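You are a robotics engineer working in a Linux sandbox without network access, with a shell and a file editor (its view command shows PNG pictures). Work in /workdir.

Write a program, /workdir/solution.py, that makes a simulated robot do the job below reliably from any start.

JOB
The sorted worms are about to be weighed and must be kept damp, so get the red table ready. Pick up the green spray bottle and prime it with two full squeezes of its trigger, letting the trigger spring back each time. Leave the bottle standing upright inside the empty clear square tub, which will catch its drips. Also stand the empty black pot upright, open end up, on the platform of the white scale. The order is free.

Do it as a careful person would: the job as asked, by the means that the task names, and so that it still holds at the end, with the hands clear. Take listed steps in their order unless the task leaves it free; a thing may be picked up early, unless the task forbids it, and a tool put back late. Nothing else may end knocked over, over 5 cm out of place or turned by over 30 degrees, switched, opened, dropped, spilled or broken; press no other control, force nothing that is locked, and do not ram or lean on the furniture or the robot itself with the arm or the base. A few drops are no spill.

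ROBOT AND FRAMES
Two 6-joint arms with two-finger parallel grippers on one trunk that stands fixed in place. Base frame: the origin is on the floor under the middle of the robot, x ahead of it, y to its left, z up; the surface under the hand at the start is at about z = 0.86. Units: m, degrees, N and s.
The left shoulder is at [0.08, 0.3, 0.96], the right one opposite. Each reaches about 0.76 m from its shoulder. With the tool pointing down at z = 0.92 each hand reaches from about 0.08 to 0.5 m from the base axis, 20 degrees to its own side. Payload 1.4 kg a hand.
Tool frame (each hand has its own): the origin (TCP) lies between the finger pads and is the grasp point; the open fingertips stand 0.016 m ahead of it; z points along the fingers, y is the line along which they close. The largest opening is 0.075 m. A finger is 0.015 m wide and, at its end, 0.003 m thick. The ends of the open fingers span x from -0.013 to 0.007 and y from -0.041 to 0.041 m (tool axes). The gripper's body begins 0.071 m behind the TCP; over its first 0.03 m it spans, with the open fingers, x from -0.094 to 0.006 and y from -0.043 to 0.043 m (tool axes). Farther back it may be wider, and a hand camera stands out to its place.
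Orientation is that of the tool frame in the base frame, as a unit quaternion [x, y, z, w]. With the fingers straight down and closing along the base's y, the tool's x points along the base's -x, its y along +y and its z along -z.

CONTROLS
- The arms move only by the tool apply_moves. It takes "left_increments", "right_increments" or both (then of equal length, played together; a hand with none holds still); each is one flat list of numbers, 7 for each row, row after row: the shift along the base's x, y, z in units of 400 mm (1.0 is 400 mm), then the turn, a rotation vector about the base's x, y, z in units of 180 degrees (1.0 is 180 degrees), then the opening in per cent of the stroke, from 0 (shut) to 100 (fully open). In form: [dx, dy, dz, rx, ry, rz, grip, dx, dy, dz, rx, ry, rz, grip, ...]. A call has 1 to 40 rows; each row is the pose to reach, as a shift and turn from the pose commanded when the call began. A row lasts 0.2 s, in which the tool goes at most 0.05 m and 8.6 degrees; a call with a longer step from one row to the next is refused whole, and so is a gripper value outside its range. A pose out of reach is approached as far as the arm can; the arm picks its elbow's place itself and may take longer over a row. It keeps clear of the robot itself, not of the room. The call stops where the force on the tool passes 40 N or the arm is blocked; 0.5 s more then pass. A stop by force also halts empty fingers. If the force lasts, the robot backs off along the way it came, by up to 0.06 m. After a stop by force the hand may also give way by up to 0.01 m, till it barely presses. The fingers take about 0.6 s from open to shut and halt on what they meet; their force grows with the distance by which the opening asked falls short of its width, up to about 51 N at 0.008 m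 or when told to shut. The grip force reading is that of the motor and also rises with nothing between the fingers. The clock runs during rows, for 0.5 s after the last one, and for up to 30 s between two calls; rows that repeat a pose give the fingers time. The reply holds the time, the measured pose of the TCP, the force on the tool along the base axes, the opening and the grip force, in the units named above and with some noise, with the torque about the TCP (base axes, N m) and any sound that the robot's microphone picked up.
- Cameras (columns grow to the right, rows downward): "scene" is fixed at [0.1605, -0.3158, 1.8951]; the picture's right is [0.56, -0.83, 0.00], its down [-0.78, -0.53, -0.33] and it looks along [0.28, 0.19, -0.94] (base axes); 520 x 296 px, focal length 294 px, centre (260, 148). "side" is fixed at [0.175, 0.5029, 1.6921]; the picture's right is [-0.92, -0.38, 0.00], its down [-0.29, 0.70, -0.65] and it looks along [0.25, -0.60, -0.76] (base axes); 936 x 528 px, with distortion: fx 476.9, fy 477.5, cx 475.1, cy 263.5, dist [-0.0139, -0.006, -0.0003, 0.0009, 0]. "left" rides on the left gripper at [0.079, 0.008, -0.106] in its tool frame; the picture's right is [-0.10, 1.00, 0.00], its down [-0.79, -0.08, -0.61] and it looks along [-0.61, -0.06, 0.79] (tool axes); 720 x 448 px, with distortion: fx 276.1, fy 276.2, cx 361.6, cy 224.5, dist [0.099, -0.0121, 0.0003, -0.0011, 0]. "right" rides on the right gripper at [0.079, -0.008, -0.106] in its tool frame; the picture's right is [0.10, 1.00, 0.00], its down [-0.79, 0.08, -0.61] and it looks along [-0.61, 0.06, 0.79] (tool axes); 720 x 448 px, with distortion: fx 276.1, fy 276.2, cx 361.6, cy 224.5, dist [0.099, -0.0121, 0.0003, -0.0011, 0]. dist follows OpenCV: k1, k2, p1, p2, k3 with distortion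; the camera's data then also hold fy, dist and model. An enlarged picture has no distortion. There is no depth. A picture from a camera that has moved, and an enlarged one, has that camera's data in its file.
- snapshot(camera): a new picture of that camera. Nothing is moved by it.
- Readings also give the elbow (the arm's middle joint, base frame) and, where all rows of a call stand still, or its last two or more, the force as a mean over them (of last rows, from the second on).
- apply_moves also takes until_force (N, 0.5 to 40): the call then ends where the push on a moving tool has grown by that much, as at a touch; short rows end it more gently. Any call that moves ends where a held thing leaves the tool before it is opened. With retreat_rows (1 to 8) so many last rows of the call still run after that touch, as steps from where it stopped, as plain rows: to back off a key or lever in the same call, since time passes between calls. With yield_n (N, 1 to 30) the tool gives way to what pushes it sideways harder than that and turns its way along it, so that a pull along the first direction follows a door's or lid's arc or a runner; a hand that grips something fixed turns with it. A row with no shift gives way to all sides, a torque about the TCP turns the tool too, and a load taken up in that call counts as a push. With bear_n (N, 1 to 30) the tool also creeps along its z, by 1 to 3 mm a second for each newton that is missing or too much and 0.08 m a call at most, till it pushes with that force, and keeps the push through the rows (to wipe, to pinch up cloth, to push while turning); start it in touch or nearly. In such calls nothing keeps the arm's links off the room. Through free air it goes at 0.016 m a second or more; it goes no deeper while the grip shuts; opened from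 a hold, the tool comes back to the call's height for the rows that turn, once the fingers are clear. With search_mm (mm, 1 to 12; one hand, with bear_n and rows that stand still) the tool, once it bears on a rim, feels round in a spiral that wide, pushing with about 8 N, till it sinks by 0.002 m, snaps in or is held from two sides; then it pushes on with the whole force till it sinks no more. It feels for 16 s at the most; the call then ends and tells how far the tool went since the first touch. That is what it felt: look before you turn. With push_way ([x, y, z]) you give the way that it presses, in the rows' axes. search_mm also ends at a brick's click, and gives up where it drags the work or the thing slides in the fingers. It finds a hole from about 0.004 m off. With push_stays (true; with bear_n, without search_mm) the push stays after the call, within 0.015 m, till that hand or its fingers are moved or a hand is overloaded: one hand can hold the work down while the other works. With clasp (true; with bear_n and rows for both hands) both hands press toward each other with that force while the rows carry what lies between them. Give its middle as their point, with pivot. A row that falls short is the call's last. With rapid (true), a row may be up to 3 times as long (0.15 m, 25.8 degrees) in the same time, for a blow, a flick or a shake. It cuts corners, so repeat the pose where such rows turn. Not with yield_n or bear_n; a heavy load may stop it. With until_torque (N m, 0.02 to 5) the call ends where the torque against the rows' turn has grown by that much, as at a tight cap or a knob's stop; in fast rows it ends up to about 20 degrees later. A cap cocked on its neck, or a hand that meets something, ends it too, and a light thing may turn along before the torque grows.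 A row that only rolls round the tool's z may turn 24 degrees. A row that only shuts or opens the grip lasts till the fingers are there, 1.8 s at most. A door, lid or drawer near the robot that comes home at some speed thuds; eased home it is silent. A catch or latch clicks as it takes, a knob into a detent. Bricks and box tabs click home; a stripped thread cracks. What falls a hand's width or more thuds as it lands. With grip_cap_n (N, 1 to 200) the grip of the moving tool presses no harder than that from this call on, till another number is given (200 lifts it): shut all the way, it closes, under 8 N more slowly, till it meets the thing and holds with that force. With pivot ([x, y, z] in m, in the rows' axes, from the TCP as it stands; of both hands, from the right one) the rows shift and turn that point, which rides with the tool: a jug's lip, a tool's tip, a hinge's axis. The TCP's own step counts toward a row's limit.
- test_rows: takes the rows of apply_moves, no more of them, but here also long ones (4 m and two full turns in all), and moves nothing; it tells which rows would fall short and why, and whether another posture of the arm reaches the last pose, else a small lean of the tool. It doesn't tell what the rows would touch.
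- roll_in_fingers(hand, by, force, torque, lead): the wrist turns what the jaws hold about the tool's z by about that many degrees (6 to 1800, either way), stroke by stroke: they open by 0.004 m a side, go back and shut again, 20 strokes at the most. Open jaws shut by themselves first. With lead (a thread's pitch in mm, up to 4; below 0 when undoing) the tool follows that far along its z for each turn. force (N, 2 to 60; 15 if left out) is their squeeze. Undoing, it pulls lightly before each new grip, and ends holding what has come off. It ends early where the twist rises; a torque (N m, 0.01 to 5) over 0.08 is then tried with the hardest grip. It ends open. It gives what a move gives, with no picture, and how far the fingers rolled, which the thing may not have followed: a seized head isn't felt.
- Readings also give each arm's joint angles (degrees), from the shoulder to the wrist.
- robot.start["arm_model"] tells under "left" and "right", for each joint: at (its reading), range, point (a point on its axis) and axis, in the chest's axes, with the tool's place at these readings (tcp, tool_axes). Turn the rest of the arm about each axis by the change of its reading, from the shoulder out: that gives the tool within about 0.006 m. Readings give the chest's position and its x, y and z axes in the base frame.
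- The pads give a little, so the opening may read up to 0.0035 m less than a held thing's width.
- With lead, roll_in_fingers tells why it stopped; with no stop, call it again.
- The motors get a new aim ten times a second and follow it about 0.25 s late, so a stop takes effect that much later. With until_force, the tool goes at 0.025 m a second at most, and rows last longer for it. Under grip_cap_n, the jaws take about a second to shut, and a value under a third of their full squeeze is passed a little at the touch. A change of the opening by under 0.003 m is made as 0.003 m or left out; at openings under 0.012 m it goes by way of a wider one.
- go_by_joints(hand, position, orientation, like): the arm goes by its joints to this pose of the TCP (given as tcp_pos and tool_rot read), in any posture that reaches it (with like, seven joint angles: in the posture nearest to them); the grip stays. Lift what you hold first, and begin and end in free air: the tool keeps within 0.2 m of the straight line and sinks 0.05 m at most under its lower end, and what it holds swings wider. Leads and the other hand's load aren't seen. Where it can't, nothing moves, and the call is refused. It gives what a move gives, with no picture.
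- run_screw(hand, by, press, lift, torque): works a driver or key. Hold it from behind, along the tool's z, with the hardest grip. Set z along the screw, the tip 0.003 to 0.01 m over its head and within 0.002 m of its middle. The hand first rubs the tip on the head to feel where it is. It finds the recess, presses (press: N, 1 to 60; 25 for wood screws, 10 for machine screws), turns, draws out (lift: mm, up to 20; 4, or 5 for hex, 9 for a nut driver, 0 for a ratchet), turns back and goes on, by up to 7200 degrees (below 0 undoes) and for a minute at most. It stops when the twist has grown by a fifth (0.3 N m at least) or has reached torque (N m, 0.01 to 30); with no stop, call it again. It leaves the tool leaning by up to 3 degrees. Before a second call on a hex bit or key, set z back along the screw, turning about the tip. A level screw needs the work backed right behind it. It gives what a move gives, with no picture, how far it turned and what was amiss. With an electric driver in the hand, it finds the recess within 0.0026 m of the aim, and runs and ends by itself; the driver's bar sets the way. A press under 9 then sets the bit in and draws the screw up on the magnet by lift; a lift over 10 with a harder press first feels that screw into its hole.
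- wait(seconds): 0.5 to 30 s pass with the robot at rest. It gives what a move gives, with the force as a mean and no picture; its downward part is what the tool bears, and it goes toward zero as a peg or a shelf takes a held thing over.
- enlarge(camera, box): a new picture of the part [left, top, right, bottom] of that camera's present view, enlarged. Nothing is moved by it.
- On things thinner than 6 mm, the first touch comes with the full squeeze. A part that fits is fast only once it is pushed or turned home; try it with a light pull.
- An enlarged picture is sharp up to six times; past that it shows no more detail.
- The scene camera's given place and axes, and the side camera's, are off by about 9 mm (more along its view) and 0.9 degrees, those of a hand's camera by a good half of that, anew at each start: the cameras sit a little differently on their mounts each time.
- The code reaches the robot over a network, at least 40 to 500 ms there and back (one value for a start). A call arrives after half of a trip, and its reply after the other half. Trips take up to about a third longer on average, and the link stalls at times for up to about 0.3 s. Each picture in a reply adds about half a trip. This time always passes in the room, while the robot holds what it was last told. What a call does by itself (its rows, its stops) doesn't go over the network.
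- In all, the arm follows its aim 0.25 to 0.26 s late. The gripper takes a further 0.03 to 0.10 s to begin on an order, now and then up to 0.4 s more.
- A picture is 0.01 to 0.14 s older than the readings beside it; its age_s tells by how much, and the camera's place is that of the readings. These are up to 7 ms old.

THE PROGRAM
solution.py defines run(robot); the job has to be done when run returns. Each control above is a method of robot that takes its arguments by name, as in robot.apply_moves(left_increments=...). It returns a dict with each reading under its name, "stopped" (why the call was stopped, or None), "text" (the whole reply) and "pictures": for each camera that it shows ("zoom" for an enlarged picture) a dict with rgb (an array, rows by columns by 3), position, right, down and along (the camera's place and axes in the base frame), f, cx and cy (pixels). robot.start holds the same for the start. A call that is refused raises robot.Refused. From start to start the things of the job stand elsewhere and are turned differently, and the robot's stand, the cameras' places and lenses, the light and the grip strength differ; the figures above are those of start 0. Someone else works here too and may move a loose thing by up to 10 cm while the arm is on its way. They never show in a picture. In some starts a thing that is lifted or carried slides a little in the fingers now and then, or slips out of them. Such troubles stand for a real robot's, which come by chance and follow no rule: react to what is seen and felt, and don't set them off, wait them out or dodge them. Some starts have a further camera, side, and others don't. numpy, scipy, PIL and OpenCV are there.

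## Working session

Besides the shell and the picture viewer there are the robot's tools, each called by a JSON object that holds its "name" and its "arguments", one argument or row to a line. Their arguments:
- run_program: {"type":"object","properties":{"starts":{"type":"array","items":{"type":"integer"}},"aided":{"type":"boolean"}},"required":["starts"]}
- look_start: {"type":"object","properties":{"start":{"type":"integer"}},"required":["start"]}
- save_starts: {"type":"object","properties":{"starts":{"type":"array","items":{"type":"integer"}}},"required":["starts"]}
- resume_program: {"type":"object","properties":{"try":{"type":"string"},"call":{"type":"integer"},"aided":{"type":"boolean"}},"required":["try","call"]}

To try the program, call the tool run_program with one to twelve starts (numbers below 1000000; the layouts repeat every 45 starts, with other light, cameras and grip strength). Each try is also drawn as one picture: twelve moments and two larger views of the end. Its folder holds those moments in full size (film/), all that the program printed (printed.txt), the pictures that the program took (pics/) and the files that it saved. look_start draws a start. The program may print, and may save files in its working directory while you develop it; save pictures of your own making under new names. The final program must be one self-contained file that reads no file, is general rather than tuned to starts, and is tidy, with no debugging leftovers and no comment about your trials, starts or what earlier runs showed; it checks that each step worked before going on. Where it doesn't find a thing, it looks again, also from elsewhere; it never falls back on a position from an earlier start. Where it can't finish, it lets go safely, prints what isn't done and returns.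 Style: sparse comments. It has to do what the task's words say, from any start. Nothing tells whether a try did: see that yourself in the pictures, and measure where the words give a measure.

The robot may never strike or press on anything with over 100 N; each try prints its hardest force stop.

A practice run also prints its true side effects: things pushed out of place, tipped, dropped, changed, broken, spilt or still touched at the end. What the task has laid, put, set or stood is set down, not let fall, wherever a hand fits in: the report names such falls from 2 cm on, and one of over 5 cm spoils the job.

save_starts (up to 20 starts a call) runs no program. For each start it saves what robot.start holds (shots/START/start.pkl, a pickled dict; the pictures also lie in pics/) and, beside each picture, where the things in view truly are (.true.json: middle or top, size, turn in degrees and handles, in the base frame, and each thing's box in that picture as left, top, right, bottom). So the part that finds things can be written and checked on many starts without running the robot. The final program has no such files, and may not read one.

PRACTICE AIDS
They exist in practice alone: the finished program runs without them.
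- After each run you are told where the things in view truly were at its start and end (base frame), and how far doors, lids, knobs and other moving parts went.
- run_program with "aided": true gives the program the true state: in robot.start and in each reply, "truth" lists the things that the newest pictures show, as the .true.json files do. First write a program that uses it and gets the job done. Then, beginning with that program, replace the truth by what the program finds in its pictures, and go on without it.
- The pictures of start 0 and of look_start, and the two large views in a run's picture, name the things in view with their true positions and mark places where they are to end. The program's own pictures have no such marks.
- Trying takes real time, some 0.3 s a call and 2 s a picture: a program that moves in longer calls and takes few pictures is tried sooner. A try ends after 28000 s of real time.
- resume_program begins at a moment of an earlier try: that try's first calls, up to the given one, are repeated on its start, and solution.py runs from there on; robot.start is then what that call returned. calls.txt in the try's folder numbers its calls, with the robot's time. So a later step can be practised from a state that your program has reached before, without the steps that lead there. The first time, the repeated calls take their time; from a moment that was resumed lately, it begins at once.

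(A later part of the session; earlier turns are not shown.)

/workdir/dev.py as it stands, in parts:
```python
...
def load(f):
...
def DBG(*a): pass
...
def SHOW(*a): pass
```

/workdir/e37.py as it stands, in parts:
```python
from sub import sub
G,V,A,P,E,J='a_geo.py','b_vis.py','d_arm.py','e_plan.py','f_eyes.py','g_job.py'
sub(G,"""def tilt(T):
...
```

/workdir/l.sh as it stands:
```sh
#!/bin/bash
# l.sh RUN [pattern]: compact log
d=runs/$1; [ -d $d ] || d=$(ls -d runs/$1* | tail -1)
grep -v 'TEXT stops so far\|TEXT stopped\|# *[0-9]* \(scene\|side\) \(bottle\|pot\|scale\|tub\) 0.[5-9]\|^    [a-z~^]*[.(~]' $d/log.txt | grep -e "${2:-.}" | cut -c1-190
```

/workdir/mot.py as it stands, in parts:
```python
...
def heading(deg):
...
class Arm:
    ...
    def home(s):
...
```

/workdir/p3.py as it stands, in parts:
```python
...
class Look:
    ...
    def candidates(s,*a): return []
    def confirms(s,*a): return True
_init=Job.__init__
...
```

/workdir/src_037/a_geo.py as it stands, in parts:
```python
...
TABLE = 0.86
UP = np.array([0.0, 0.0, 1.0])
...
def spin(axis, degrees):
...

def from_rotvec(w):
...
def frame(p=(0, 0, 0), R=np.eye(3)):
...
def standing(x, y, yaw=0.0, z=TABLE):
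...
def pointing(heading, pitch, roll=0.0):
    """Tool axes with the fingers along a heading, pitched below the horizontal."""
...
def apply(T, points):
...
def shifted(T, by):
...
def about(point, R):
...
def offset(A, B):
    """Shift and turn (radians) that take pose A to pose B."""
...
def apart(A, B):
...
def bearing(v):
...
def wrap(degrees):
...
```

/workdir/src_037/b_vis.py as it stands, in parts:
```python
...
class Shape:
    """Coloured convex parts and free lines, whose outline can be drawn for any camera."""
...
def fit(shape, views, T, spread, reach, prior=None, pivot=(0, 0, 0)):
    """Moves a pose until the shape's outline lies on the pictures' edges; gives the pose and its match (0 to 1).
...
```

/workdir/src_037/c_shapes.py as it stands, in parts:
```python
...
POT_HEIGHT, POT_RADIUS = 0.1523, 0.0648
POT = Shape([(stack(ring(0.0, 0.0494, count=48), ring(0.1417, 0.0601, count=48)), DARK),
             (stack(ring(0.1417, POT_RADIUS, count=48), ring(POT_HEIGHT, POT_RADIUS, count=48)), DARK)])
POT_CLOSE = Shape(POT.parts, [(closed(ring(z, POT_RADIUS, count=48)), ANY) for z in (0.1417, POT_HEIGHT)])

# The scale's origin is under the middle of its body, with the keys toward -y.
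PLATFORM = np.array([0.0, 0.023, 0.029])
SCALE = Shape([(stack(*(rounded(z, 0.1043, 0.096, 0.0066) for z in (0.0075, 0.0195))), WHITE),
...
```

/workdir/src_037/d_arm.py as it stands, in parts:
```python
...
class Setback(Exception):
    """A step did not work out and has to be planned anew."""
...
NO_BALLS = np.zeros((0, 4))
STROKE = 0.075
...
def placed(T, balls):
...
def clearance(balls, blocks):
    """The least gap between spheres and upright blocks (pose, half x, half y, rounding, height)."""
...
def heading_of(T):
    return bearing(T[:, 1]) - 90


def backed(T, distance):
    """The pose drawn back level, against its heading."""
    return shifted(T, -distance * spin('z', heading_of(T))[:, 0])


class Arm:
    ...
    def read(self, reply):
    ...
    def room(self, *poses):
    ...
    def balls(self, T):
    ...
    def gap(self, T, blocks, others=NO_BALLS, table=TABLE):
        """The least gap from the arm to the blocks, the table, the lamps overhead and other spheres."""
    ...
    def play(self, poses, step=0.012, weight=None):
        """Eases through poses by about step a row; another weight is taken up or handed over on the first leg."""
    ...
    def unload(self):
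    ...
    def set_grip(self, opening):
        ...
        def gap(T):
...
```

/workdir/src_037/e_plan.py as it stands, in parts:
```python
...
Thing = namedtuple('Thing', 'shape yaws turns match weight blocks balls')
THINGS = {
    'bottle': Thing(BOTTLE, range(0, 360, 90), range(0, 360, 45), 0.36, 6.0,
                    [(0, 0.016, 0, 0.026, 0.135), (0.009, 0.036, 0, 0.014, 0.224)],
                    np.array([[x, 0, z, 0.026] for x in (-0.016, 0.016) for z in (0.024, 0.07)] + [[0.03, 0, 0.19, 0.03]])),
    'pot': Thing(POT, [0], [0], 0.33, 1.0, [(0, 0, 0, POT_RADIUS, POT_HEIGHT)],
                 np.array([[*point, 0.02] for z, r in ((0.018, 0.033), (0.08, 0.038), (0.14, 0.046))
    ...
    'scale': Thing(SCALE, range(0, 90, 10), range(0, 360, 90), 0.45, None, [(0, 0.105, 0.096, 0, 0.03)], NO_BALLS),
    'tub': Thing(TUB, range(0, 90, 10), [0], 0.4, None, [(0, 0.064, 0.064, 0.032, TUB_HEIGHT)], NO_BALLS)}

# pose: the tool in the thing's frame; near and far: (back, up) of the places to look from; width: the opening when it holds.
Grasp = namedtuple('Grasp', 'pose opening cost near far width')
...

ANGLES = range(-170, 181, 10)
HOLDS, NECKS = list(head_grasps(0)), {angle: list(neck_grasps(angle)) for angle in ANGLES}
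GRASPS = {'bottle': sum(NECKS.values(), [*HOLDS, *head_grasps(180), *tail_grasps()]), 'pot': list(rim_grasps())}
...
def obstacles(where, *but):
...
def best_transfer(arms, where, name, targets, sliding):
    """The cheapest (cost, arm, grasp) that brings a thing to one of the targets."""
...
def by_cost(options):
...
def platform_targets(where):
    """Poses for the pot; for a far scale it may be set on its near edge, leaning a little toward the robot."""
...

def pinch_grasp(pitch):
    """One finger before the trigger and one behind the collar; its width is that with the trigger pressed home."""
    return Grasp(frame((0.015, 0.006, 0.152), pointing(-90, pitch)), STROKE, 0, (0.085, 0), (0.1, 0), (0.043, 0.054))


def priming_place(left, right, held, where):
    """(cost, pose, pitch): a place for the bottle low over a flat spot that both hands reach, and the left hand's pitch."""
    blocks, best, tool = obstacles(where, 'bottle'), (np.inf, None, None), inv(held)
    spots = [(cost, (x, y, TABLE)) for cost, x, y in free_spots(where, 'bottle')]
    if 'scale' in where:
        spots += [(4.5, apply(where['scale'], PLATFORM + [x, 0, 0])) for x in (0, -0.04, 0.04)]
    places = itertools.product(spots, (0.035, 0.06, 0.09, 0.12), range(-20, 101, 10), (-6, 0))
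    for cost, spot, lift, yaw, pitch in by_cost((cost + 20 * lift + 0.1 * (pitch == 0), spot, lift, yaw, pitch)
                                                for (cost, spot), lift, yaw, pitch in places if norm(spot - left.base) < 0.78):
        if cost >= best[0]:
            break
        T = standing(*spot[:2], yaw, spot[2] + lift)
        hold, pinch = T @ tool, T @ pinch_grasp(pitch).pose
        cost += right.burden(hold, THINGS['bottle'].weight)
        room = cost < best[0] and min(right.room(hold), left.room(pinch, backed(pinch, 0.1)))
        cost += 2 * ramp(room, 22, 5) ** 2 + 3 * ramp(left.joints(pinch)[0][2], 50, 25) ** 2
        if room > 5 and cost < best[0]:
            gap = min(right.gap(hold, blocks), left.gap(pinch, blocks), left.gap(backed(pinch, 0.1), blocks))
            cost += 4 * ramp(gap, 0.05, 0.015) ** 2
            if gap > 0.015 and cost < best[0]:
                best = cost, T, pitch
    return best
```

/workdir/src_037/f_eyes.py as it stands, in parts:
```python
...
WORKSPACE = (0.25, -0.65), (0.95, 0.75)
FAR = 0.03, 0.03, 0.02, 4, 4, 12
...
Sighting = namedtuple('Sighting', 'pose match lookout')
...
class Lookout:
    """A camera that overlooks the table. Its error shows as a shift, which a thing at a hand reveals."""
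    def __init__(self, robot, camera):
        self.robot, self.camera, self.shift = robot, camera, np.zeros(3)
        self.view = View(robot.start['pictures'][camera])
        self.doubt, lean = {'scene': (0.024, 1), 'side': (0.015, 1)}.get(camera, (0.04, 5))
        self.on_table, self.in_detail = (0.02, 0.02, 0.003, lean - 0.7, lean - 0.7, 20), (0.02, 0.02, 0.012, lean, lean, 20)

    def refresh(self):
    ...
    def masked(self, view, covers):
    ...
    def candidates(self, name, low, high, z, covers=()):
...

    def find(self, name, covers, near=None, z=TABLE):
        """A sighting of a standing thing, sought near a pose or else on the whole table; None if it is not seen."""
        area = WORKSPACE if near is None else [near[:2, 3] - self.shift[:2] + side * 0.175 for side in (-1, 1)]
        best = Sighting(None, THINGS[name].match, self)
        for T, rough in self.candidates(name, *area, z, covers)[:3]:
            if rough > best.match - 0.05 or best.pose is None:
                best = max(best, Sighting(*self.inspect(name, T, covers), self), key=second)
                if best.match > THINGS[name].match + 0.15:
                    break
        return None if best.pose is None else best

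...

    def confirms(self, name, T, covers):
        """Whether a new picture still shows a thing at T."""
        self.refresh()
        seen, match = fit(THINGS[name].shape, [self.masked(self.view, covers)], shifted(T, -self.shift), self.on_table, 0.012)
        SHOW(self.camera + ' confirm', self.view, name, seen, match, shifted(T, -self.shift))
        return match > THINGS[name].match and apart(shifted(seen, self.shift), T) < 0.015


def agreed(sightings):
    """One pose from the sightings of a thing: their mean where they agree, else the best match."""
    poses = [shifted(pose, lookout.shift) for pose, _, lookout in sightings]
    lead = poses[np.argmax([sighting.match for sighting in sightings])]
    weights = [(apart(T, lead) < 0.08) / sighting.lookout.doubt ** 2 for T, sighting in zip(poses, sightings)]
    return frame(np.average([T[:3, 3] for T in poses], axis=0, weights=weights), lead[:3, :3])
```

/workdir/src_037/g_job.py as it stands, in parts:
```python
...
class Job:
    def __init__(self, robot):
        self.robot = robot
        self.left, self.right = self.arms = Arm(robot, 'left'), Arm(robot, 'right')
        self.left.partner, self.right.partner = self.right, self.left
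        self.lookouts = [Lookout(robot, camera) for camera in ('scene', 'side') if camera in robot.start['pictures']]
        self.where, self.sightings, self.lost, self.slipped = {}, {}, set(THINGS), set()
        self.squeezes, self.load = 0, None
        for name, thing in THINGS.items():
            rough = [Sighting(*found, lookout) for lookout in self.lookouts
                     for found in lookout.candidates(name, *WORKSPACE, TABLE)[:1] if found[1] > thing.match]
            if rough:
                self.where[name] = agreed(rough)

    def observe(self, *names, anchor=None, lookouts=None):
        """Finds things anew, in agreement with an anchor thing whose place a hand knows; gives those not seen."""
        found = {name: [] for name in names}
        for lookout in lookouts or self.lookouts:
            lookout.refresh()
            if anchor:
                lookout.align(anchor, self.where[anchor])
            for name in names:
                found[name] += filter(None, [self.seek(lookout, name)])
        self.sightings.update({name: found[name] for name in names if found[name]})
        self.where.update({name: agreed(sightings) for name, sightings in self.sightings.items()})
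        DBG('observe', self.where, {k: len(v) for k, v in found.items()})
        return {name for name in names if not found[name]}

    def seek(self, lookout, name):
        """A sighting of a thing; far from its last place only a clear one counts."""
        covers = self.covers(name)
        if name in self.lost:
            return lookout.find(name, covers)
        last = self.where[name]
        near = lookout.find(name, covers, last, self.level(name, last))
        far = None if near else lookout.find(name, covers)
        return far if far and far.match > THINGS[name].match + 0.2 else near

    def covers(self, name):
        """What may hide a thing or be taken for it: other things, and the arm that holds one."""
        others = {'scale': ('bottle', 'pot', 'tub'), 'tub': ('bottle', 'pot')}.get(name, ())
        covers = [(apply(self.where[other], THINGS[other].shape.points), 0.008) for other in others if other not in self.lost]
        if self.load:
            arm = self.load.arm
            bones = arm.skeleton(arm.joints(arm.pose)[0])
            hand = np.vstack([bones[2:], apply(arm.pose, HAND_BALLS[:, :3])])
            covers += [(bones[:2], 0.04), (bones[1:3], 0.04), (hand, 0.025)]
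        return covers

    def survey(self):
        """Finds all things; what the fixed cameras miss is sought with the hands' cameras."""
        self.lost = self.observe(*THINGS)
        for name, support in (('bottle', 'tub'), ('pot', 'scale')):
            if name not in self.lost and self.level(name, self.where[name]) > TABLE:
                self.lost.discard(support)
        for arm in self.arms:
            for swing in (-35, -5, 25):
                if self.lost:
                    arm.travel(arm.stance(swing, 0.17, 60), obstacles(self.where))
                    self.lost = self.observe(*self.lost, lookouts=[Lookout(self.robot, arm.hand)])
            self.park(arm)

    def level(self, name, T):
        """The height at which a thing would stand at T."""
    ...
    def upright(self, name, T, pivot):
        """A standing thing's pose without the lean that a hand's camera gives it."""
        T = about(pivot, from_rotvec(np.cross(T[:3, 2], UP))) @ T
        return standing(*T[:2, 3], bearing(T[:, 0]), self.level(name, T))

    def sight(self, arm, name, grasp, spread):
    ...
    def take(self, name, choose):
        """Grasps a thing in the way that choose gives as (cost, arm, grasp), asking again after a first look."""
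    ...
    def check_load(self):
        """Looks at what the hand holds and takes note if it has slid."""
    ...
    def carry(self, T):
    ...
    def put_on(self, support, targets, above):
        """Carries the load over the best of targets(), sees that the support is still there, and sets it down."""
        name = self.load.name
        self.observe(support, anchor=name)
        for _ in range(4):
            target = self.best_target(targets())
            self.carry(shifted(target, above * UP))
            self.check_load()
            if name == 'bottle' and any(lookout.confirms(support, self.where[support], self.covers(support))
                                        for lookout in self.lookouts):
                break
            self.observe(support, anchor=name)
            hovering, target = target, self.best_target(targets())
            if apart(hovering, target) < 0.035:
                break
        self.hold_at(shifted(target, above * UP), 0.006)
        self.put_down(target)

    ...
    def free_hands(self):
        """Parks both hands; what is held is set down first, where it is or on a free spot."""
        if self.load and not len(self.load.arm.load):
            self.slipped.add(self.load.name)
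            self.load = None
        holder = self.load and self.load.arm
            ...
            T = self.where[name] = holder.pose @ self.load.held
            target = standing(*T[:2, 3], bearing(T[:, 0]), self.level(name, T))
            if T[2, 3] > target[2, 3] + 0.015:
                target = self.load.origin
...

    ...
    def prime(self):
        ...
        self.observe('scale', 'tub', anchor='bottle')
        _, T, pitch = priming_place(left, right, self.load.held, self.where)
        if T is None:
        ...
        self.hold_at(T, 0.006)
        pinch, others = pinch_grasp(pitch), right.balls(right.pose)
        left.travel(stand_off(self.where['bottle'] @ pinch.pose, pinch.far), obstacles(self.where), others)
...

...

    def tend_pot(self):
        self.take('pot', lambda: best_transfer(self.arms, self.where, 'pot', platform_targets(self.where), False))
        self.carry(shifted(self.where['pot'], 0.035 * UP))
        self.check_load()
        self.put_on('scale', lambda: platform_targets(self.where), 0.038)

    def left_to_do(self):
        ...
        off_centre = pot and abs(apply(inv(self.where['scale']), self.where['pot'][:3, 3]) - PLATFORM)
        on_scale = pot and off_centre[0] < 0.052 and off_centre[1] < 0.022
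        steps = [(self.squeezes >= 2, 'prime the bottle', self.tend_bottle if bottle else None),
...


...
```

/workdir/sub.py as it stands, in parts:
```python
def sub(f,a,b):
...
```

```bash
cd /workdir && grep -n "stand_off\|backed(\|heading_of" src/*.py p*.py | cut -c1-170
```

```text
src/d_arm.py:39:def heading_of(T):
src/d_arm.py:43:def backed(T, distance):
src/d_arm.py:45:    return shifted(T, -distance * spin('z', heading_of(T))[:, 0])
src/d_arm.py:248:            ends.append(np.array([norm(v[:2]), bearing(v), v[2], bearing(v) + wrap(heading_of(T) - bearing(v))]))
src/e_plan.py:60:def stand_off(T, by):
src/e_plan.py:61:    return shifted(backed(T, by[0]), by[1] * UP)
src/e_plan.py:70:    if abs(wrap(heading_of(T) - bearing(T[:3, 3] - arm.base))) > 75 or arm.room(T) < 2:
src/e_plan.py:72:    poses = T, stand_off(T, grasp.near)
src/e_plan.py:187:        room = cost < best[0] and min(right.room(hold), left.room(pinch, backed(pinch, 0.1)))
src/e_plan.py:190:            gap = min(right.gap(hold, blocks), left.gap(pinch, blocks), left.gap(backed(pinch, 0.1), blocks))
src/g_job.py:95:        off, options = wrap(heading_of(T) - bearing(middle - arm.base)), []
src/g_job.py:98:            P = about(middle, spin('z', -ease * off)) @ stand_off(T, (grasp.far[0] - closer, grasp.far[1] + higher))
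src/g_job.py:114:        arm.travel(stand_off(seen @ grasp.pose, grasp.near), obstacles(self.where))
src/g_job.py:117:            near = stand_off(self.sight(arm, name, grasp, NEAR) @ grasp.pose, grasp.near)
src/g_job.py:253:            arm.play([stand_off(arm.goal, grasp.near)])
src/g_job.py:300:        left.travel(stand_off(self.where['bottle'] @ pinch.pose, pinch.far), obstacles(self.where), others)
src/g_job.py:301:        left.settle(backed(self.sight(left, 'bottle', pinch, FAR) @ pinch.pose, 0.045), 0.003)
src/z_debug.py:23:    if isinstance(a,Grasp): return f'z{a.pose[2,3]:.3f} a{wrap(heading_of(a.pose)):.0f} p{-np.degrees(np.arcsin(a.pose[2,2])):.0f}'
p1.py:3:    P=T@g.pose; return f"{arm.hand[0]} z{g.pose[2,3]:.2f} a{wrap(heading_of(g.pose)):.0f} p{-np.degrees(np.arcsin(g.pose[2,2])):.0f} h{wrap(heading_of(P)-bearing(
p2.py:3:    P=T@g.pose; return f"{arm.hand[0]} z{g.pose[2,3]:.2f} a{wrap(heading_of(g.pose)):.0f} h{wrap(heading_of(P)-bearing(P[:3,3]-arm.base)):.0f}"
p3.py:24:            if w.held is None: w.held=inv(self.pose)@w.W[job.load.name]; w.name=job.load.name; w.arm=self; w.log.append(f"[{self.hand[0]} {w.name[0]} z{job.load.
```

```bash
cd /workdir && cat > e38.py <<'EOF'
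from sub import sub
G,V,C,A,P,E,J='a_geo.py','b_vis.py','c_shapes.py','d_arm.py','e_plan.py','f_eyes.py','g_job.py'
sub(C,"""for z in (0.1417, POT_HEIGHT)])
""","""for z in (0.1417, POT_HEIGHT)])
LYING = frame((-0.075, 0, 0.049), spin('y', 83.8))  # the pot on its side, with the open end toward +x
FALLEN_POT = Shape([(apply(LYING, points), colour) for points, colour in POT.parts])
""")
sub(A,"""    return bearing(T[:, 1]) - 90


def backed(T, distance):
    \"\"\"The pose drawn back level, against its heading.\"\"\"
    return shifted(T, -distance * spin('z', heading_of(T))[:, 0])
""","""    return bearing(T[:, 2] + T[:, 0] * T[2, 2])
""")
sub(P,"""TUB_HEIGHT)], NO_BALLS)}
""","""TUB_HEIGHT)], NO_BALLS),
    'fallen pot': Thing(FALLEN_POT, range(0, 360, 20), (0, 180), 0.42, None, [], NO_BALLS)}
NAMES = 'bottle', 'pot', 'scale', 'tub'
""")
sub(P,"""def stand_off(T, by):
    return shifted(backed(T, by[0]), by[1] * UP)
""","""def on_side(T):
    return T[2, 2] < 0.5


def stand_off(T, grasp, by=None):
    \"\"\"The tool pose T of a grasp, drawn back and up; for a thing on its side, up is along its axis.\"\"\"
    thing, (back, up) = T @ inv(grasp.pose), by or grasp.near
    axis = thing[:3, 2] if on_side(thing) else UP
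    away = np.cross(axis, T[:3, 1])
    return shifted(T, back * away / norm(away) + up * axis)
""")
sub(P,"stand_off(T, grasp.near)","stand_off(T, grasp)")
sub(P,"""        hold, pinch = T @ tool, T @ pinch_grasp(pitch).pose
""","""        hold, pinch = T @ tool, T @ pinches[pitch].pose
        before = stand_off(pinch, pinches[pitch], pinches[pitch].far)
""")
sub(P,"left.room(pinch, backed(pinch, 0.1))","left.room(pinch, before)")
sub(P,"left.gap(backed(pinch, 0.1), blocks)","left.gap(before, blocks)")
sub(P,"""def pinch_grasp(pitch):
    \"\"\"One finger before the trigger and one behind the collar; its width is that with the trigger pressed home.\"\"\"
    return Grasp(frame((0.015, 0.006, 0.152), pointing(-90, pitch)), STROKE, 0, (0.085, 0), (0.1, 0), (0.043, 0.054))


""","")
sub(P,"""ANGLES = range(-170, 181, 10)
""","""def pinch_grasps():
    \"\"\"One finger before the trigger and one behind the collar; the width is that with the trigger pressed home.\"\"\"
    for pitch, cost in ((-6, 0), (0, 0.1)):
        yield Grasp(frame((0.015, 0.006, 0.152), pointing(-90, pitch)), STROKE, cost, (0.085, 0), (0.1, 0), (0.043, 0.054))


ANGLES = range(-170, 181, 10)
""")
sub(P,"""(cost, pose, pitch): a place for the bottle low over a flat spot that both hands reach, and the left hand's pitch.""","""(cost, pose, grasp): a place for the bottle low over a flat spot that both hands reach, and the left hand's pinch.""")
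sub(P,"range(-20, 101, 10), (-6, 0))","range(-20, 101, 10), pinch_grasps())")
sub(P,"""    for cost, spot, lift, yaw, pitch in by_cost((cost + 20 * lift + 0.1 * (pitch == 0), spot, lift, yaw, pitch)
                                                for (cost, spot), lift, yaw, pitch in places if norm(spot - left.base) < 0.78):""",
"""    for cost, spot, lift, yaw, grasp in by_cost((cost + 20 * lift + grasp.cost, spot, lift, yaw, grasp)
                                                for (cost, spot), lift, yaw, grasp in places if norm(spot - left.base) < 0.78):""")
sub(P,"T @ pinches[pitch].pose","T @ grasp.pose")
sub(P,"stand_off(pinch, pinches[pitch], pinches[pitch].far)","stand_off(pinch, grasp, grasp.far)")
sub(P,"best = cost, T, pitch","best = cost, T, grasp")
sub(J,"_, T, pitch = priming_place","_, T, pinch = priming_place")
sub(J,"pinch, others = pinch_grasp(pitch), right.balls(right.pose)","others = right.balls(right.pose)")
sub(J,"stand_off(T, (grasp.far[0] - closer","stand_off(T, grasp, (grasp.far[0] - closer")
sub(J,"stand_off(seen @ grasp.pose, grasp.near)","stand_off(seen @ grasp.pose, grasp)")
sub(J,"NEAR) @ grasp.pose, grasp.near)","NEAR) @ grasp.pose, grasp)")
sub(J,"stand_off(arm.goal, grasp.near)","stand_off(arm.goal, grasp)")
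sub(J,"@ pinch.pose, pinch.far)","@ pinch.pose, pinch, pinch.far)")
sub(J,"backed(self.sight(left, 'bottle', pinch, FAR) @ pinch.pose, 0.045)","stand_off(self.sight(left, 'bottle', pinch, FAR) @ pinch.pose, pinch, (0.045, 0))")
# names
sub(J,"{}, {}, set(THINGS), set()","{}, {}, set(NAMES), set()")
sub(J,"for name, thing in THINGS.items():","for name in NAMES:")
sub(J,"if found[1] > thing.match]","if found[1] > THINGS[name].match]")
sub(J,"""        self.lost = self.observe(*THINGS)
""","""        self.lost = self.observe(*NAMES)
        if 'pot' in self.lost | self.slipped:
            self.seek_fallen_pot()
""")
sub(J,"""    def covers(self, name):""","""    def seek_fallen_pot(self):
        \"\"\"Takes the pot to lie on its side if that fits the pictures better.\"\"\"
        found = filter(None, (lookout.find('fallen pot', ()) for lookout in self.lookouts))
        fallen = [sighting._replace(pose=sighting.pose @ LYING) for sighting in found]
        upright = [] if 'pot' in self.lost else self.sightings['pot']
        if max(map(second, fallen), default=0) > max(map(second, upright), default=0):
            self.sightings['pot'], self.where['pot'] = fallen, agreed(fallen)
            self.lost.discard('pot')
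        DBG('fallen', [s.match for s in fallen], [s.match for s in upright])

    def covers(self, name):""")
sub(J,"""        T = about(pivot, from_rotvec(np.cross(T[:3, 2], UP))) @ T
""","""        if on_side(T):
            return T
        T = about(pivot, from_rotvec(np.cross(T[:3, 2], UP))) @ T
""")
sub(J,"""            target = standing(*T[:2, 3], bearing(T[:, 0]), self.level(name, T))
            if T[2, 3]""","""            target = self.load.origin if on_side(T) else standing(*T[:2, 3], bearing(T[:, 0]), self.level(name, T))
            if T[2, 3]""")
sub(J,"""        self.carry(shifted(self.where['pot'], 0.035 * UP))
        self.check_load()
""","""        if on_side(self.where['pot']):
            self.right_pot()
        else:
            self.carry(shifted(self.where['pot'], 0.035 * UP))
        self.check_load()
""")
sub(J,"""    def tend_pot(self):""","""    def right_pot(self):
        \"\"\"Lifts the pot from its side and turns it upright in the air.\"\"\"
        arm, held = self.load.arm, self.load.held
        self.carry(shifted(self.where['pot'], 0.11 * UP))
        upright = (frame(arm.goal[:3, 3], spin('z', yaw) @ held[:3, :3].T) for yaw in range(0, 360, 15))
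        self.carry(max(upright, key=arm.room) @ held)

    def tend_pot(self):""")
sub(J,"on_scale = pot and off_centre[0]","on_scale = pot and not on_side(self.where['pot']) and off_centre[0]")
# steady supports
sub(J,"""                found[name] += filter(None, [self.seek(lookout, name)])
""","""                sighting = self.seek(lookout, name)
                if sighting:
                    found[name].append(sighting)
                    lookout.last[name] = sighting
""")
sub(J,"lookout.find(name, covers, last, self.level(name, last))","lookout.find(name, covers, last, self.level(name, last), self.load is not None)")
sub(J,"""any(lookout.confirms(support, self.where[support], self.covers(support))
                                        for lookout in self.lookouts):""","""any(lookout.confirms(support, self.covers(support)) for lookout in self.lookouts):""")
sub(E,"self.robot, self.camera, self.shift = robot, camera, np.zeros(3)","self.robot, self.camera, self.shift, self.last = robot, camera, np.zeros(3), {}")
sub(E,"""    def find(self, name, covers, near=None, z=TABLE):
        \"\"\"A sighting of a standing thing, sought near a pose or else on the whole table; None if it is not seen.\"\"\"
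""","""    def find(self, name, covers, near=None, z=TABLE, steady=False):
        \"\"\"A sighting of a thing, sought near a pose or else on the whole table; None if it is not seen.

        A half hidden thing fits in many ways, so with steady the last sighting stands unless another is clearly better.
        \"\"\"
""")
sub(E,"""        best = Sighting(None, THINGS[name].match, self)
        for T, rough in self.candidates(name, *area, z, covers)[:3]:
""","""        best, candidates = Sighting(None, THINGS[name].match, self), self.candidates(name, *area, z, covers)[:3]
        if steady and self.unmoved(name, covers) > max([best.match] + [rough - 0.15 for _, rough in candidates]):
            DBG('steady', self.camera, name, [round(float(r), 2) for _, r in candidates])
            return self.last[name]
        for T, rough in candidates:
""")
s=open('src/'+E).read(); i=s.index("    def confirms("); j=s.index("\n\ndef agreed")
s=s[:i]+'''    def unmoved(self, name, covers):
        """How well the picture shows a thing where this camera last saw it."""
        if name not in self.last:
            return 0.0
        T = self.last[name].pose
        seen, match = fit(THINGS[name].shape, [self.masked(self.view, covers)], T, self.on_table, 0.012)
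        SHOW(self.camera + ' unmoved', self.view, name, seen, match, T)
        return match * (apart(seen, T) < 0.012)

    def confirms(self, name, covers):
        self.refresh()
        return self.unmoved(name, covers) > THINGS[name].match
'''+s[j:]
open('src/'+E,'w').write(s)
EOF
python3 e38.py && cat > x_topple.py <<'EOF'

_todo=Job.left_to_do
def _only_pot(self): return [s for s in _todo(self) if 'pot' in s[0]]
Job.left_to_do=_only_pot
_tend=Job.tend_pot
def _topple(self):
    if getattr(self,'toppled',False): return _tend(self)
    rng=np.random.default_rng(int(self.robot.start['pictures']['scene']['rgb'].sum()))
    self.take('pot', lambda: best_transfer(self.arms, self.where, 'pot', platform_targets(self.where), False))
    self.toppled=True; arm,held=self.load.arm,self.load.held
    self.carry(shifted(self.where['pot'],.09*UP))
    here=self.where['pot']; blocks=obstacles(self.where,'pot'); plat=self.where['scale'][:3,3]
    for k in range(3000):
        a=rng.uniform(0,360); spot=here[:3,3]+rng.uniform(0,.7)*(plat-here[:3,3])+rng.normal(0,.03,3); spot[0]=max(spot[0],.47)
        T=frame(spot,spin('z',a)@spin('y',55)@spin('z',rng.uniform(0,360)))
        T=shifted(T,(TABLE+.035-apply(T,POT.points)[:,2].min())*UP); P=T@inv(held)
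        if arm.room(P)>10 and arm.gap(P,blocks)>.03 and clearance(placed(T,THINGS['pot'].balls),blocks)>.015 and norm(offset(arm.goal,P)[3:])<1.5 and T[0,3]+.12*T[0,2]>.44: break
    DBG('TOPPLE toward',a,T,k)
    self.carry(shifted(T,.03*UP)); self.carry(T); arm.set_grip(.05); arm.unload()
    arm.play([shifted(arm.goal,.05*T[:3,2]+.02*UP)]); arm.at_work=None; self.robot.wait(seconds=2)
    raise Setback('toppled on purpose')
Job.tend_pot=_topple
EOF
python3 build.py x_topple.py && OMP_NUM_THREADS=1 python3 - <<'EOF'
import dev,json,cv2,time
from dev import *
for i in (214,222):
    import glob
    f=glob.glob(f'runs/037_start107/pics/{i}_*.json')[0]; p=json.load(open(f)); p['rgb']=cv2.imread(f[:-4]+'png')[:,:,::-1]
    class R: start={'pictures':{'scene':p}}
    L=Lookout(R,'scene'); t=time.time()
    for n in('fallen pot','pot'): print(n,[(np.round(T[:3,3],3),round(bearing(T[:,0])),round(m,2)) for T,m in L.candidates(n,*WORKSPACE,TABLE)],round(time.time()-t,1))
EOF
```

```text
fallen pot [(array([0.426, 0.082, 0.86 ]), 93, np.float64(0.77)), (array([0.363, 0.728, 0.86 ]), 38, np.float64(0.5)), (array([0.429, 0.041, 0.86 ]), 94, np.float64(0.36)), (array([0.458, 0.115, 0.86 ]), -172, np.float64(0.35))] 1.8
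pot [(array([0.39 , 0.058, 0.86 ]), -4, np.float64(0.28)), (array([0.918, 0.409, 0.86 ]), -3, np.float64(0.27)), (array([0.427, 0.084, 0.86 ]), 0, np.float64(0.27))] 1.9
fallen pot [(array([0.425, 0.083, 0.861]), 94, np.float64(0.52)), (array([0.432, 0.08 , 0.858]), 104, np.float64(0.32))] 1.2
pot [] 1.3
```

```bash
cd /workdir && python3 - <<'EOF'
from sub import sub
J='g_job.py'
sub(J,"""        found = filter(None, (lookout.find('fallen pot', ()) for lookout in self.lookouts))
        fallen = [sighting._replace(pose=sighting.pose @ LYING) for sighting in found]
        upright = [] if 'pot' in self.lost else self.sightings['pot']
""","""        upright, near = ([], None) if 'pot' in self.lost else (self.sightings['pot'], self.where['pot'])
        found = filter(None, (lookout.find('fallen pot', (), near) for lookout in self.lookouts))
        fallen = [sighting._replace(pose=sighting.pose @ LYING) for sighting in found]
""")
sub('z_debug.py',"return f'z{a.pose[2,3]:.3f} a{wrap(heading_of(a.pose)):.0f}","return f'z{a.pose[2,3]:.3f} a{wrap(bearing(a.pose[:,1])-90):.0f}")
EOF
python3 build.py x_topple.py; sed -i 's/def confirms(s,\*a): return True/def confirms(s,*a): return True\n    def find(s,*a): return None/' p3.py; (./par.sh p3.py 0 42 &) ; sleep 1
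```

```text
(no output)
```

{"name": "run_program", "arguments": {
  "starts": [0,1,2,3,4,6],
  "aided": true
}}

```text
start 0: the program ran to its end; ended at 161 s after 99 calls; force stops 0; side effects: none; picture: runs/039_start0/film.png
truly, at the start (base frame, m): water mister middle [0.727, -0.163, 0.972], turned -95.0 degrees; water mister trigger middle [0.73, -0.132, 1.04], turned to -0.0 degrees (shut 0.0, open 20.0); weigh tub top [0.421, -0.44, 0.864], turned -55.0 degrees; black pot middle [0.512, 0.267, 0.936], turned -154.0 degrees; scale platform top [0.487, 0.019, 0.889], turned -61.0 degrees; clear weighing tub middle [0.421, -0.44, 0.899], turned -55.0 degrees; tare key middle [0.446, -0.097, 0.882], slid to -0.0 (shut 0.0, open 0.002); scale power key middle [0.367, 0.044, 0.882], slid to -0.0 (shut 0.0, open 0.002); scale middle [0.466, 0.007, 0.875], turned -61.0 degrees
truly, at the end (base frame, m): water mister middle [0.727, -0.163, 0.972], turned -95.0 degrees; water mister trigger middle [0.73, -0.132, 1.04], turned to -0.0 degrees (shut 0.0, open 20.0); weigh tub top [0.421, -0.44, 0.864], turned -55.0 degrees; black pot middle [0.494, 0.018, 0.966], turned -164.0 degrees; clear weighing tub middle [0.421, -0.44, 0.899], turned -55.0 degrees
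truly, parts that move: water mister trigger turns from 0 (shut) to 20 (open) degrees: -0 at the start, -0 to -0 on the way, -0 at the end; tare key slides from 0 (shut) to 2 (open) mm: -0 at the start, -0 to -0 on the way, -0 at the end; scale power key slides from 0 (shut) to 2 (open) mm: -0 at the start, -0 to -0 on the way, -0 at the end; small lamp turns from -30 (shut) to 30 (open) degrees: 0 at the start, 0 to 0 on the way, 0 at the end; small lamp knob turns from 0 (shut) to 90 (open) degrees: 90 at the start, 90 to 90 on the way, 90 at the end
The job is done.

start 1: the program ran to its end; ended at 142 s after 84 calls; force stops 0; side effects: black pot tipped; picture: runs/039_start1/film.png
truly, at the start (base frame, m): water mister middle [0.824, -0.174, 0.972], turned -100.0 degrees; water mister trigger middle [0.83, -0.143, 1.04], turned to -0.0 degrees (shut 0.0, open 20.0); weigh tub top [0.535, -0.436, 0.864], turned 11.0 degrees; black pot middle [0.481, 0.341, 0.936], turned -45.0 degrees; scale platform top [0.713, 0.089, 0.889], turned 105.0 degrees; clear weighing tub middle [0.535, -0.436, 0.899], turned 11.0 degrees
truly, at the end (base frame, m): water mister middle [0.824, -0.174, 0.972], turned -100.0 degrees; water mister trigger middle [0.83, -0.143, 1.04], turned to -0.0 degrees (shut 0.0, open 20.0); weigh tub top [0.535, -0.436, 0.864], turned 11.0 degrees; black pot middle [0.197, 0.464, 0.058], turned 127.0 degrees; scale platform top [0.713, 0.089, 0.889], turned 104.0 degrees
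truly, parts that move: water mister trigger turns from 0 (shut) to 20 (open) degrees: -0 at the start, -0 to -0 on the way, -0 at the end; tare key slides from 0 (shut) to 2 (open) mm: -0 at the start, -0 to -0 on the way, -0 at the end; scale power key slides from 0 (shut) to 2 (open) mm: -0 at the start, -0 to -0 on the way, -0 at the end
Not done: stand the pot on the scale

start 2: the program ran to its end; ended at 133 s after 94 calls; force stops 0; side effects: black pot tipped; picture: runs/039_start2/film.png
truly, at the start (base frame, m): water mister middle [0.821, -0.161, 0.972], turned -67.0 degrees; water mister trigger middle [0.809, -0.133, 1.04], turned to -0.0 degrees (shut 0.0, open 20.0); weigh tub top [0.522, -0.243, 0.864], turned 109.0 degrees; black pot middle [0.439, 0.328, 0.936], turned -95.0 degrees; scale platform top [0.587, 0.07, 0.889], turned 22.0 degrees; scale middle [0.596, 0.047, 0.875], turned 22.0 degrees; clear weighing tub middle [0.522, -0.243, 0.899], turned 109.0 degrees; scale power key middle [0.547, -0.047, 0.882], slid to -0.0 (shut 0.0, open 0.002); tare key middle [0.697, 0.015, 0.882], slid to -0.0 (shut 0.0, open 0.002)
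truly, at the end (base frame, m): water mister middle [0.821, -0.161, 0.972], turned -67.0 degrees; water mister trigger middle [0.809, -0.133, 1.04], turned to -0.0 degrees (shut 0.0, open 20.0); weigh tub top [0.522, -0.243, 0.864], turned 109.0 degrees; black pot middle [0.292, -0.154, 0.058], turned -24.0 degrees; scale platform top [0.587, 0.07, 0.889], turned 22.0 degrees
truly, parts that move: water mister trigger turns from 0 (shut) to 20 (open) degrees: -0 at the start, -0 to -0 on the way, -0 at the end; scale power key slides from 0 (shut) to 2 (open) mm: -0 at the start, -0 to -0 on the way, -0 at the end; tare key slides from 0 (shut) to 2 (open) mm: -0 at the start, -0 to -0 on the way, -0 at the end
Not done: stand the pot on the scale

start 3: the program ran to its end; ended at 148 s after 108 calls; force stops 0; side effects: none; picture: runs/039_start3/film.png
truly, at the start (base frame, m): water mister middle [0.744, -0.107, 0.972], turned 8.0 degrees; water mister trigger middle [0.713, -0.111, 1.04], turned to -0.0 degrees (shut 0.0, open 20.0); weigh tub top [0.462, -0.33, 0.864], turned -96.0 degrees; black pot middle [0.383, 0.167, 0.936], turned 9.0 degrees; scale platform top [0.652, 0.076, 0.889], turned 98.0 degrees; clear weighing tub middle [0.462, -0.33, 0.899], turned -96.0 degrees
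truly, at the end (base frame, m): water mister middle [0.744, -0.107, 0.972], turned 8.0 degrees; water mister trigger middle [0.713, -0.111, 1.04], turned to -0.0 degrees (shut 0.0, open 20.0); weigh tub top [0.462, -0.33, 0.864], turned -96.0 degrees; black pot middle [0.658, 0.079, 0.966], turned 9.0 degrees; scale platform top [0.652, 0.076, 0.889], turned 98.0 degrees
truly, parts that move: water mister trigger turns from 0 (shut) to 20 (open) degrees: -0 at the start, -0 to -0 on the way, -0 at the end; tare key slides from 0 (shut) to 2 (open) mm: -0 at the start, -0 to -0 on the way, -0 at the end; scale power key slides from 0 (shut) to 2 (open) mm: -0 at the start, -0 to -0 on the way, -0 at the end
The job is done.

start 4: the program ran to its end; ended at 169 s after 100 calls; force stops 0; side effects: none; picture: runs/039_start4/film.png
truly, at the start (base frame, m): water mister middle [0.624, -0.137, 0.972], turned 107.0 degrees; water mister trigger middle [0.633, -0.167, 1.04], turned to -0.0 degrees (shut 0.0, open 20.0); weigh tub top [0.571, -0.307, 0.864], turned 86.0 degrees; black pot middle [0.458, 0.278, 0.936], turned -85.0 degrees; scale platform top [0.698, 0.123, 0.889], turned -1.0 degrees; clear weighing tub middle [0.571, -0.307, 0.899], turned 86.0 degrees; scale power key middle [0.615, 0.033, 0.882], slid to -0.0 (shut 0.0, open 0.002); scale middle [0.698, 0.1, 0.875], turned -1.0 degrees
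truly, at the end (base frame, m): water mister middle [0.624, -0.137, 0.972], turned 107.0 degrees; water mister trigger middle [0.633, -0.167, 1.04], turned to -0.0 degrees (shut 0.0, open 20.0); weigh tub top [0.571, -0.307, 0.864], turned 86.0 degrees; black pot middle [0.706, 0.123, 0.966], turned 165.0 degrees
truly, parts that move: water mister trigger turns from 0 (shut) to 20 (open) degrees: -0 at the start, -0 to -0 on the way, -0 at the end; scale power key slides from 0 (shut) to 2 (open) mm: -0 at the start, -0 to -0 on the way, -0 at the end; tare key slides from 0 (shut) to 2 (open) mm: -0 at the start, -0 to -0 on the way, -0 at the end
The job is done.

start 6: the program ran to its end; ended at 192 s after 113 calls; force stops 0; side effects: none; picture: runs/039_start6/film.png
truly, at the start (base frame, m): water mister middle [0.653, -0.07, 0.972], turned -39.0 degrees; water mister trigger middle [0.63, -0.05, 1.04], turned to -0.0 degrees (shut 0.0, open 20.0); weigh tub top [0.512, -0.291, 0.864], turned 109.0 degrees; black pot middle [0.443, 0.186, 0.936], turned 96.0 degrees; scale platform top [0.778, 0.149, 0.889], turned -99.0 degrees; clear weighing tub middle [0.512, -0.291, 0.899], turned 109.0 degrees; scale power key middle [0.699, 0.243, 0.882], slid to -0.0 (shut 0.0, open 0.002); tare key middle [0.674, 0.083, 0.882], slid to -0.0 (shut 0.0, open 0.002)
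truly, at the end (base frame, m): water mister middle [0.653, -0.07, 0.972], turned -39.0 degrees; water mister trigger middle [0.63, -0.05, 1.04], turned to -0.0 degrees (shut 0.0, open 20.0); weigh tub top [0.512, -0.291, 0.864], turned 109.0 degrees; black pot middle [0.793, 0.14, 0.966], turned 13.0 degrees
truly, parts that move: water mister trigger turns from 0 (shut) to 20 (open) degrees: -0 at the start, -0 to -0 on the way, -0 at the end; scale power key slides from 0 (shut) to 2 (open) mm: -0 at the start, -0 to -0 on the way, -0 at the end; tare key slides from 0 (shut) to 2 (open) mm: -0 at the start, -0 to -0 on the way, -0 at the end
The job is done.
```

```bash
cd /workdir && for s in 0 1 2 3 4 6; do echo == $s; ./l.sh 039_start$s | sed -n '/TOPPLE/,$p' | grep "fallen\|take\|Setback\|truth b\|load\|TOPP\|Trace\|Error" | cut -c1-120 | head -22; done; cat /tmp/par.txt | grep -c OK; grep FAIL /tmp/par.txt
```

```text
== 0
61s TOPPLE toward 91.55 (0.518,0.223,0.935 y18 t55) 24
Setback: toppled on purpose
   #25 scene fallen pot 0.60 (0.510,0.324,0.872 y95 t0) d[-3.1 -8.2 11.7]
   #26 side fallen pot 0.56 (0.531,0.326,0.866 y96 t0) d[-2.1  2.2  6. ]
82s fallen [np.float64(0.599444886608033), np.float64(0.5598670159750089)] []
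    truth black [0.529, 0.324, 0.918] -163.0 84 [0.822, 1.014]
98s take pot left z0.148 a-75 p45
    truth black [0.536, 0.322, 0.92] -175.0 86 [0.824, 1.016]
110s load 0.0078 [ 2.  -2.  -0.4] [-1.6 -9.3 -5.7]
    truth black [0.56, 0.442, 1.005] -148.0 8 [0.917, 1.094]
121s load 0.0074 [0.6 0.5 0.1] [-5.9  0.3  0.4]
    truth black [0.485, 0.016, 0.999] -164.0 3 [0.918, 1.08]
131s load 0.0074 [ 0.2  0.2 -0.1] [-0.6  0.1 -0.1]
== 1
65s TOPPLE toward 286 (0.472,0.324,0.935 y10 t55) 10
Setback: toppled on purpose
   #29 scene fallen pot 0.34 (0.868,0.550,0.861 y3 t0) d[-1.7  0.2  0.8]
   #30 scene fallen pot 0.31 (0.344,0.153,0.865 y94 t0) d[2.5 9.1 4.4]
   #31 scene fallen pot 0.30 (0.344,0.180,0.857 y-93 t0) d[ 1.9 -2.4 -3.1]
89s fallen [] []
== 2
67s TOPPLE toward 246.5 (0.518,0.214,0.935 y-20 t55) 16
Setback: toppled on purpose
   #30 scene fallen pot 0.25 (0.874,0.535,0.860 y3 t0) d[-5.5  0.9  0.3]
   #31 scene fallen pot 0.32 (0.323,0.071,0.859 y-94 t0) d[-0.3 -1.4 -0.5]
   #32 scene fallen pot 0.16 (0.966,0.513,0.861 y159 t0) d[0.5 1.5 1.3]
   #33 side fallen pot 0.36 (0.309,0.728,0.861 y-18 t0) d[-0.1  0.2  1.1]
   #34 side fallen pot 0.26 (0.337,0.682,0.865 y-102 t0) d[-0.5 -4.9  4.4]
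   #35 side fallen pot 0.26 (0.304,0.625,0.863 y180 t0) d[0.1 0.3 3.2]
88s fallen [] []
== 3
55s TOPPLE toward 63.04 (0.470,0.151,0.935 y-16 t55) 8
Setback: toppled on purpose
   #31 scene fallen pot 0.62 (0.545,0.235,0.864 y55 t0) d[-0.6  0.8  4. ]
   #32 side fallen pot 0.66 (0.539,0.221,0.870 y55 t0) d[ -4.7 -10.1  10.4]
73s fallen [np.float64(0.6204218875751799), np.float64(0.6625017391384741)] []
    truth black [0.551, 0.233, 0.917] -26.0 84 [0.819, 1.016]
88s take pot left z0.144 a-75 p22
    truth black [0.552, 0.229, 0.918] -25.0 85 [0.82, 1.016]
101s load 0.0097 [ 1.6  2.6 -0.7] [ 2.8 10.1  6.1]
    truth black [0.617, 0.33, 1.013] 26.0 3 [0.932, 1.094]
111s load 0.0088 [-2.6 -0.9 -5.4] [-4.1  2.9 -2. ]
    truth black [0.65, 0.067, 1.015] 27.0 5 [0.932, 1.098]
118s load 0.0088 [-0.3  0.4 -0.8] [-0.3  0.7  0.1]
== 4
73s TOPPLE toward 246.3 (0.505,0.235,0.935 y-33 t55) 0
Setback: toppled on purpose
   #24 scene fallen pot 0.45 (0.502,0.242,0.840 y177 t0) d[-17.7   0.2 -18.9]
   #25 side fallen pot 0.47 (0.514,0.234,0.873 y65 t1) d[ -7.4 -12.7  12.8]
93s fallen [np.float64(0.44845780906360666), np.float64(0.4669778804560525)] [np.float64(0.6448208730796995), np.float64
    truth black [0.521, 0.23, 0.936] -130.0 0 [0.86, 1.013]
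108s take pot left z0.144 a0 p22
    truth black [0.522, 0.227, 0.937] -130.0 1 [0.859, 1.015]
124s load 0.0104 [-3.2  0.6 -3.6] [-5.  -3.2 15.4]
    truth black [0.536, 0.211, 0.947] -137.0 16 [0.852, 1.042]
127s load 0.008 [ 2.4 -0.2 -0.8] [-10.7  -8.1  -7. ]
    truth black [0.692, 0.102, 1.004] 169.0 6 [0.919, 1.089]
136s load 0.0076 [ 3.2 -0.5  1.5] [ -2.3   2.5 -11.9]
== 6
76s TOPPLE toward 129 (0.503,0.193,0.935 y48 t55) 19
Setback: toppled on purpose
   #32 scene fallen pot 0.64 (0.434,0.266,0.848 y132 t0) d[  3.    6.1 -11.2]
   #33 side fallen pot 0.58 (0.429,0.240,0.863 y134 t0) d[-0.7 -0.8  3.2]
95s fallen [np.float64(0.6400268934029816), np.float64(0.5751931851864532)] []
    truth black [0.438, 0.272, 0.918] -166.0 84 [0.833, 1.003]
115s take pot left z0.144 a-60 p22
    truth black [0.452, 0.278, 0.919] -178.0 84 [0.839, 0.998]
131s load 0.0083 [-0.1  2.7 -4.5] [-2.5  2.   7. ]
    truth black [0.443, 0.402, 1.017] 44.0 6 [0.932, 1.102]
144s load 0.0083 [-3.1 -1.9 -3.7] [0.4 2.8 1. ]
    truth black [0.761, 0.167, 0.971] 28.0 3 [0.889, 1.052]
154s load 0.0083 [ 2.5  0.6 -2.7] [-0.7  4.4  1.9]
42
```

View /workdir/runs/039_start4/film.png

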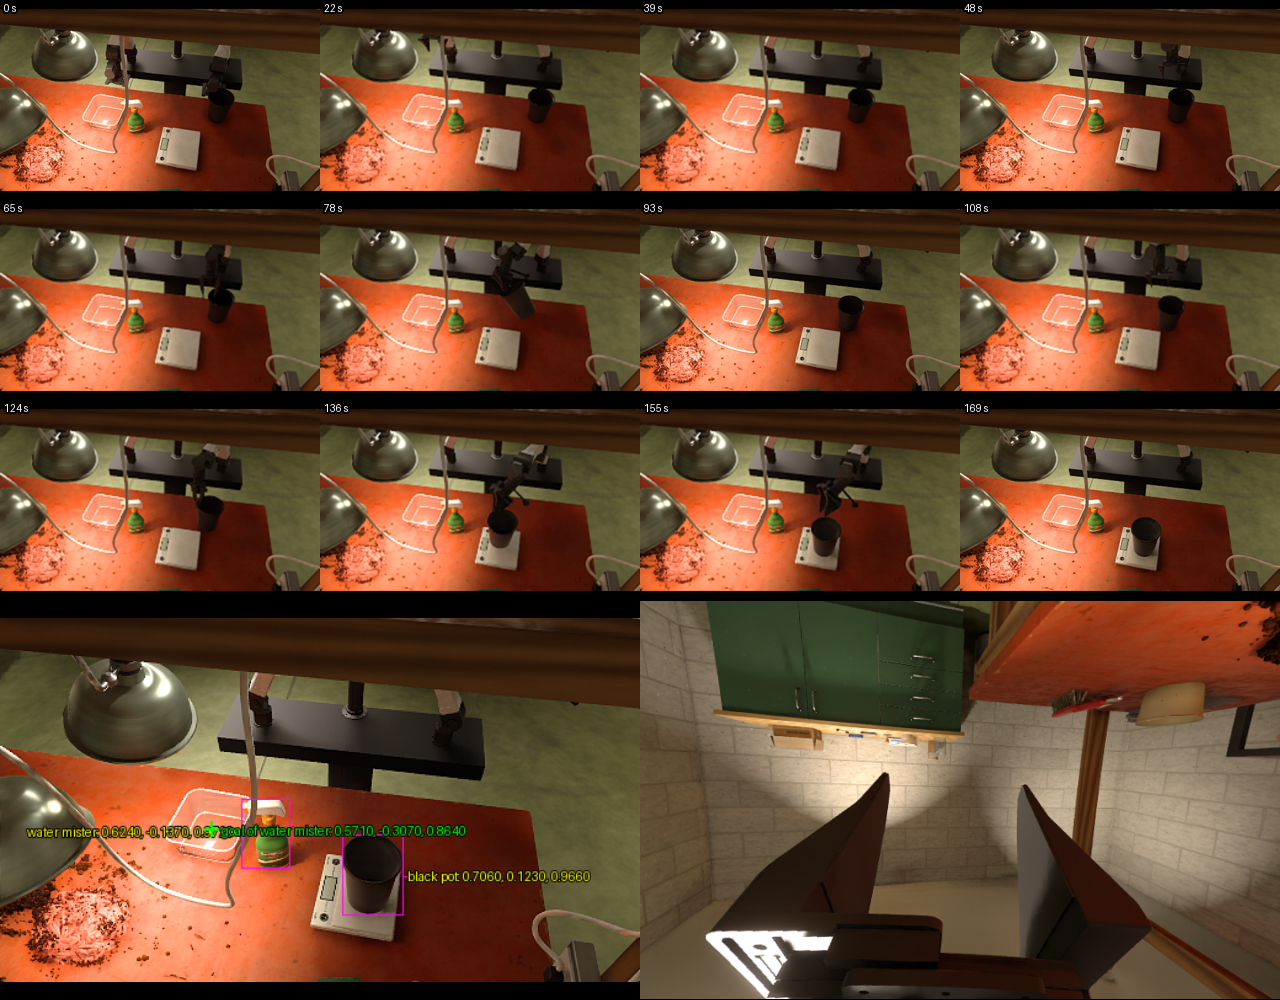

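```bash
cd /workdir && python3 - <<'EOF'
from sub import sub
J='g_job.py'
sub(J,"max(map(second, upright), default=0):","max(map(second, upright), default=0) + 0.1:")
sub(J,"fits the pictures better.","fits the pictures clearly better.")
sub('./x_topple.py',"a=rng.uniform(0,360);","a=A+rng.normal(0,5+k/100);")
sub('./x_topple.py',"    for k in range(3000):","    A=rng.choice([0,20,160,180,205,270,300,335])\n    for k in range(6000):")
sub('./x_topple.py',"spin('y',55)","spin('y',80-k/100*(k<2500)-25*(k>=2500))")
sub('./x_topple.py',"TABLE+.035","TABLE+.025")
sub('./x_topple.py',"[3:])<1.5","[3:])<1.9")
EOF
python3 build.py x_topple.py
```

```text
(no output)
```

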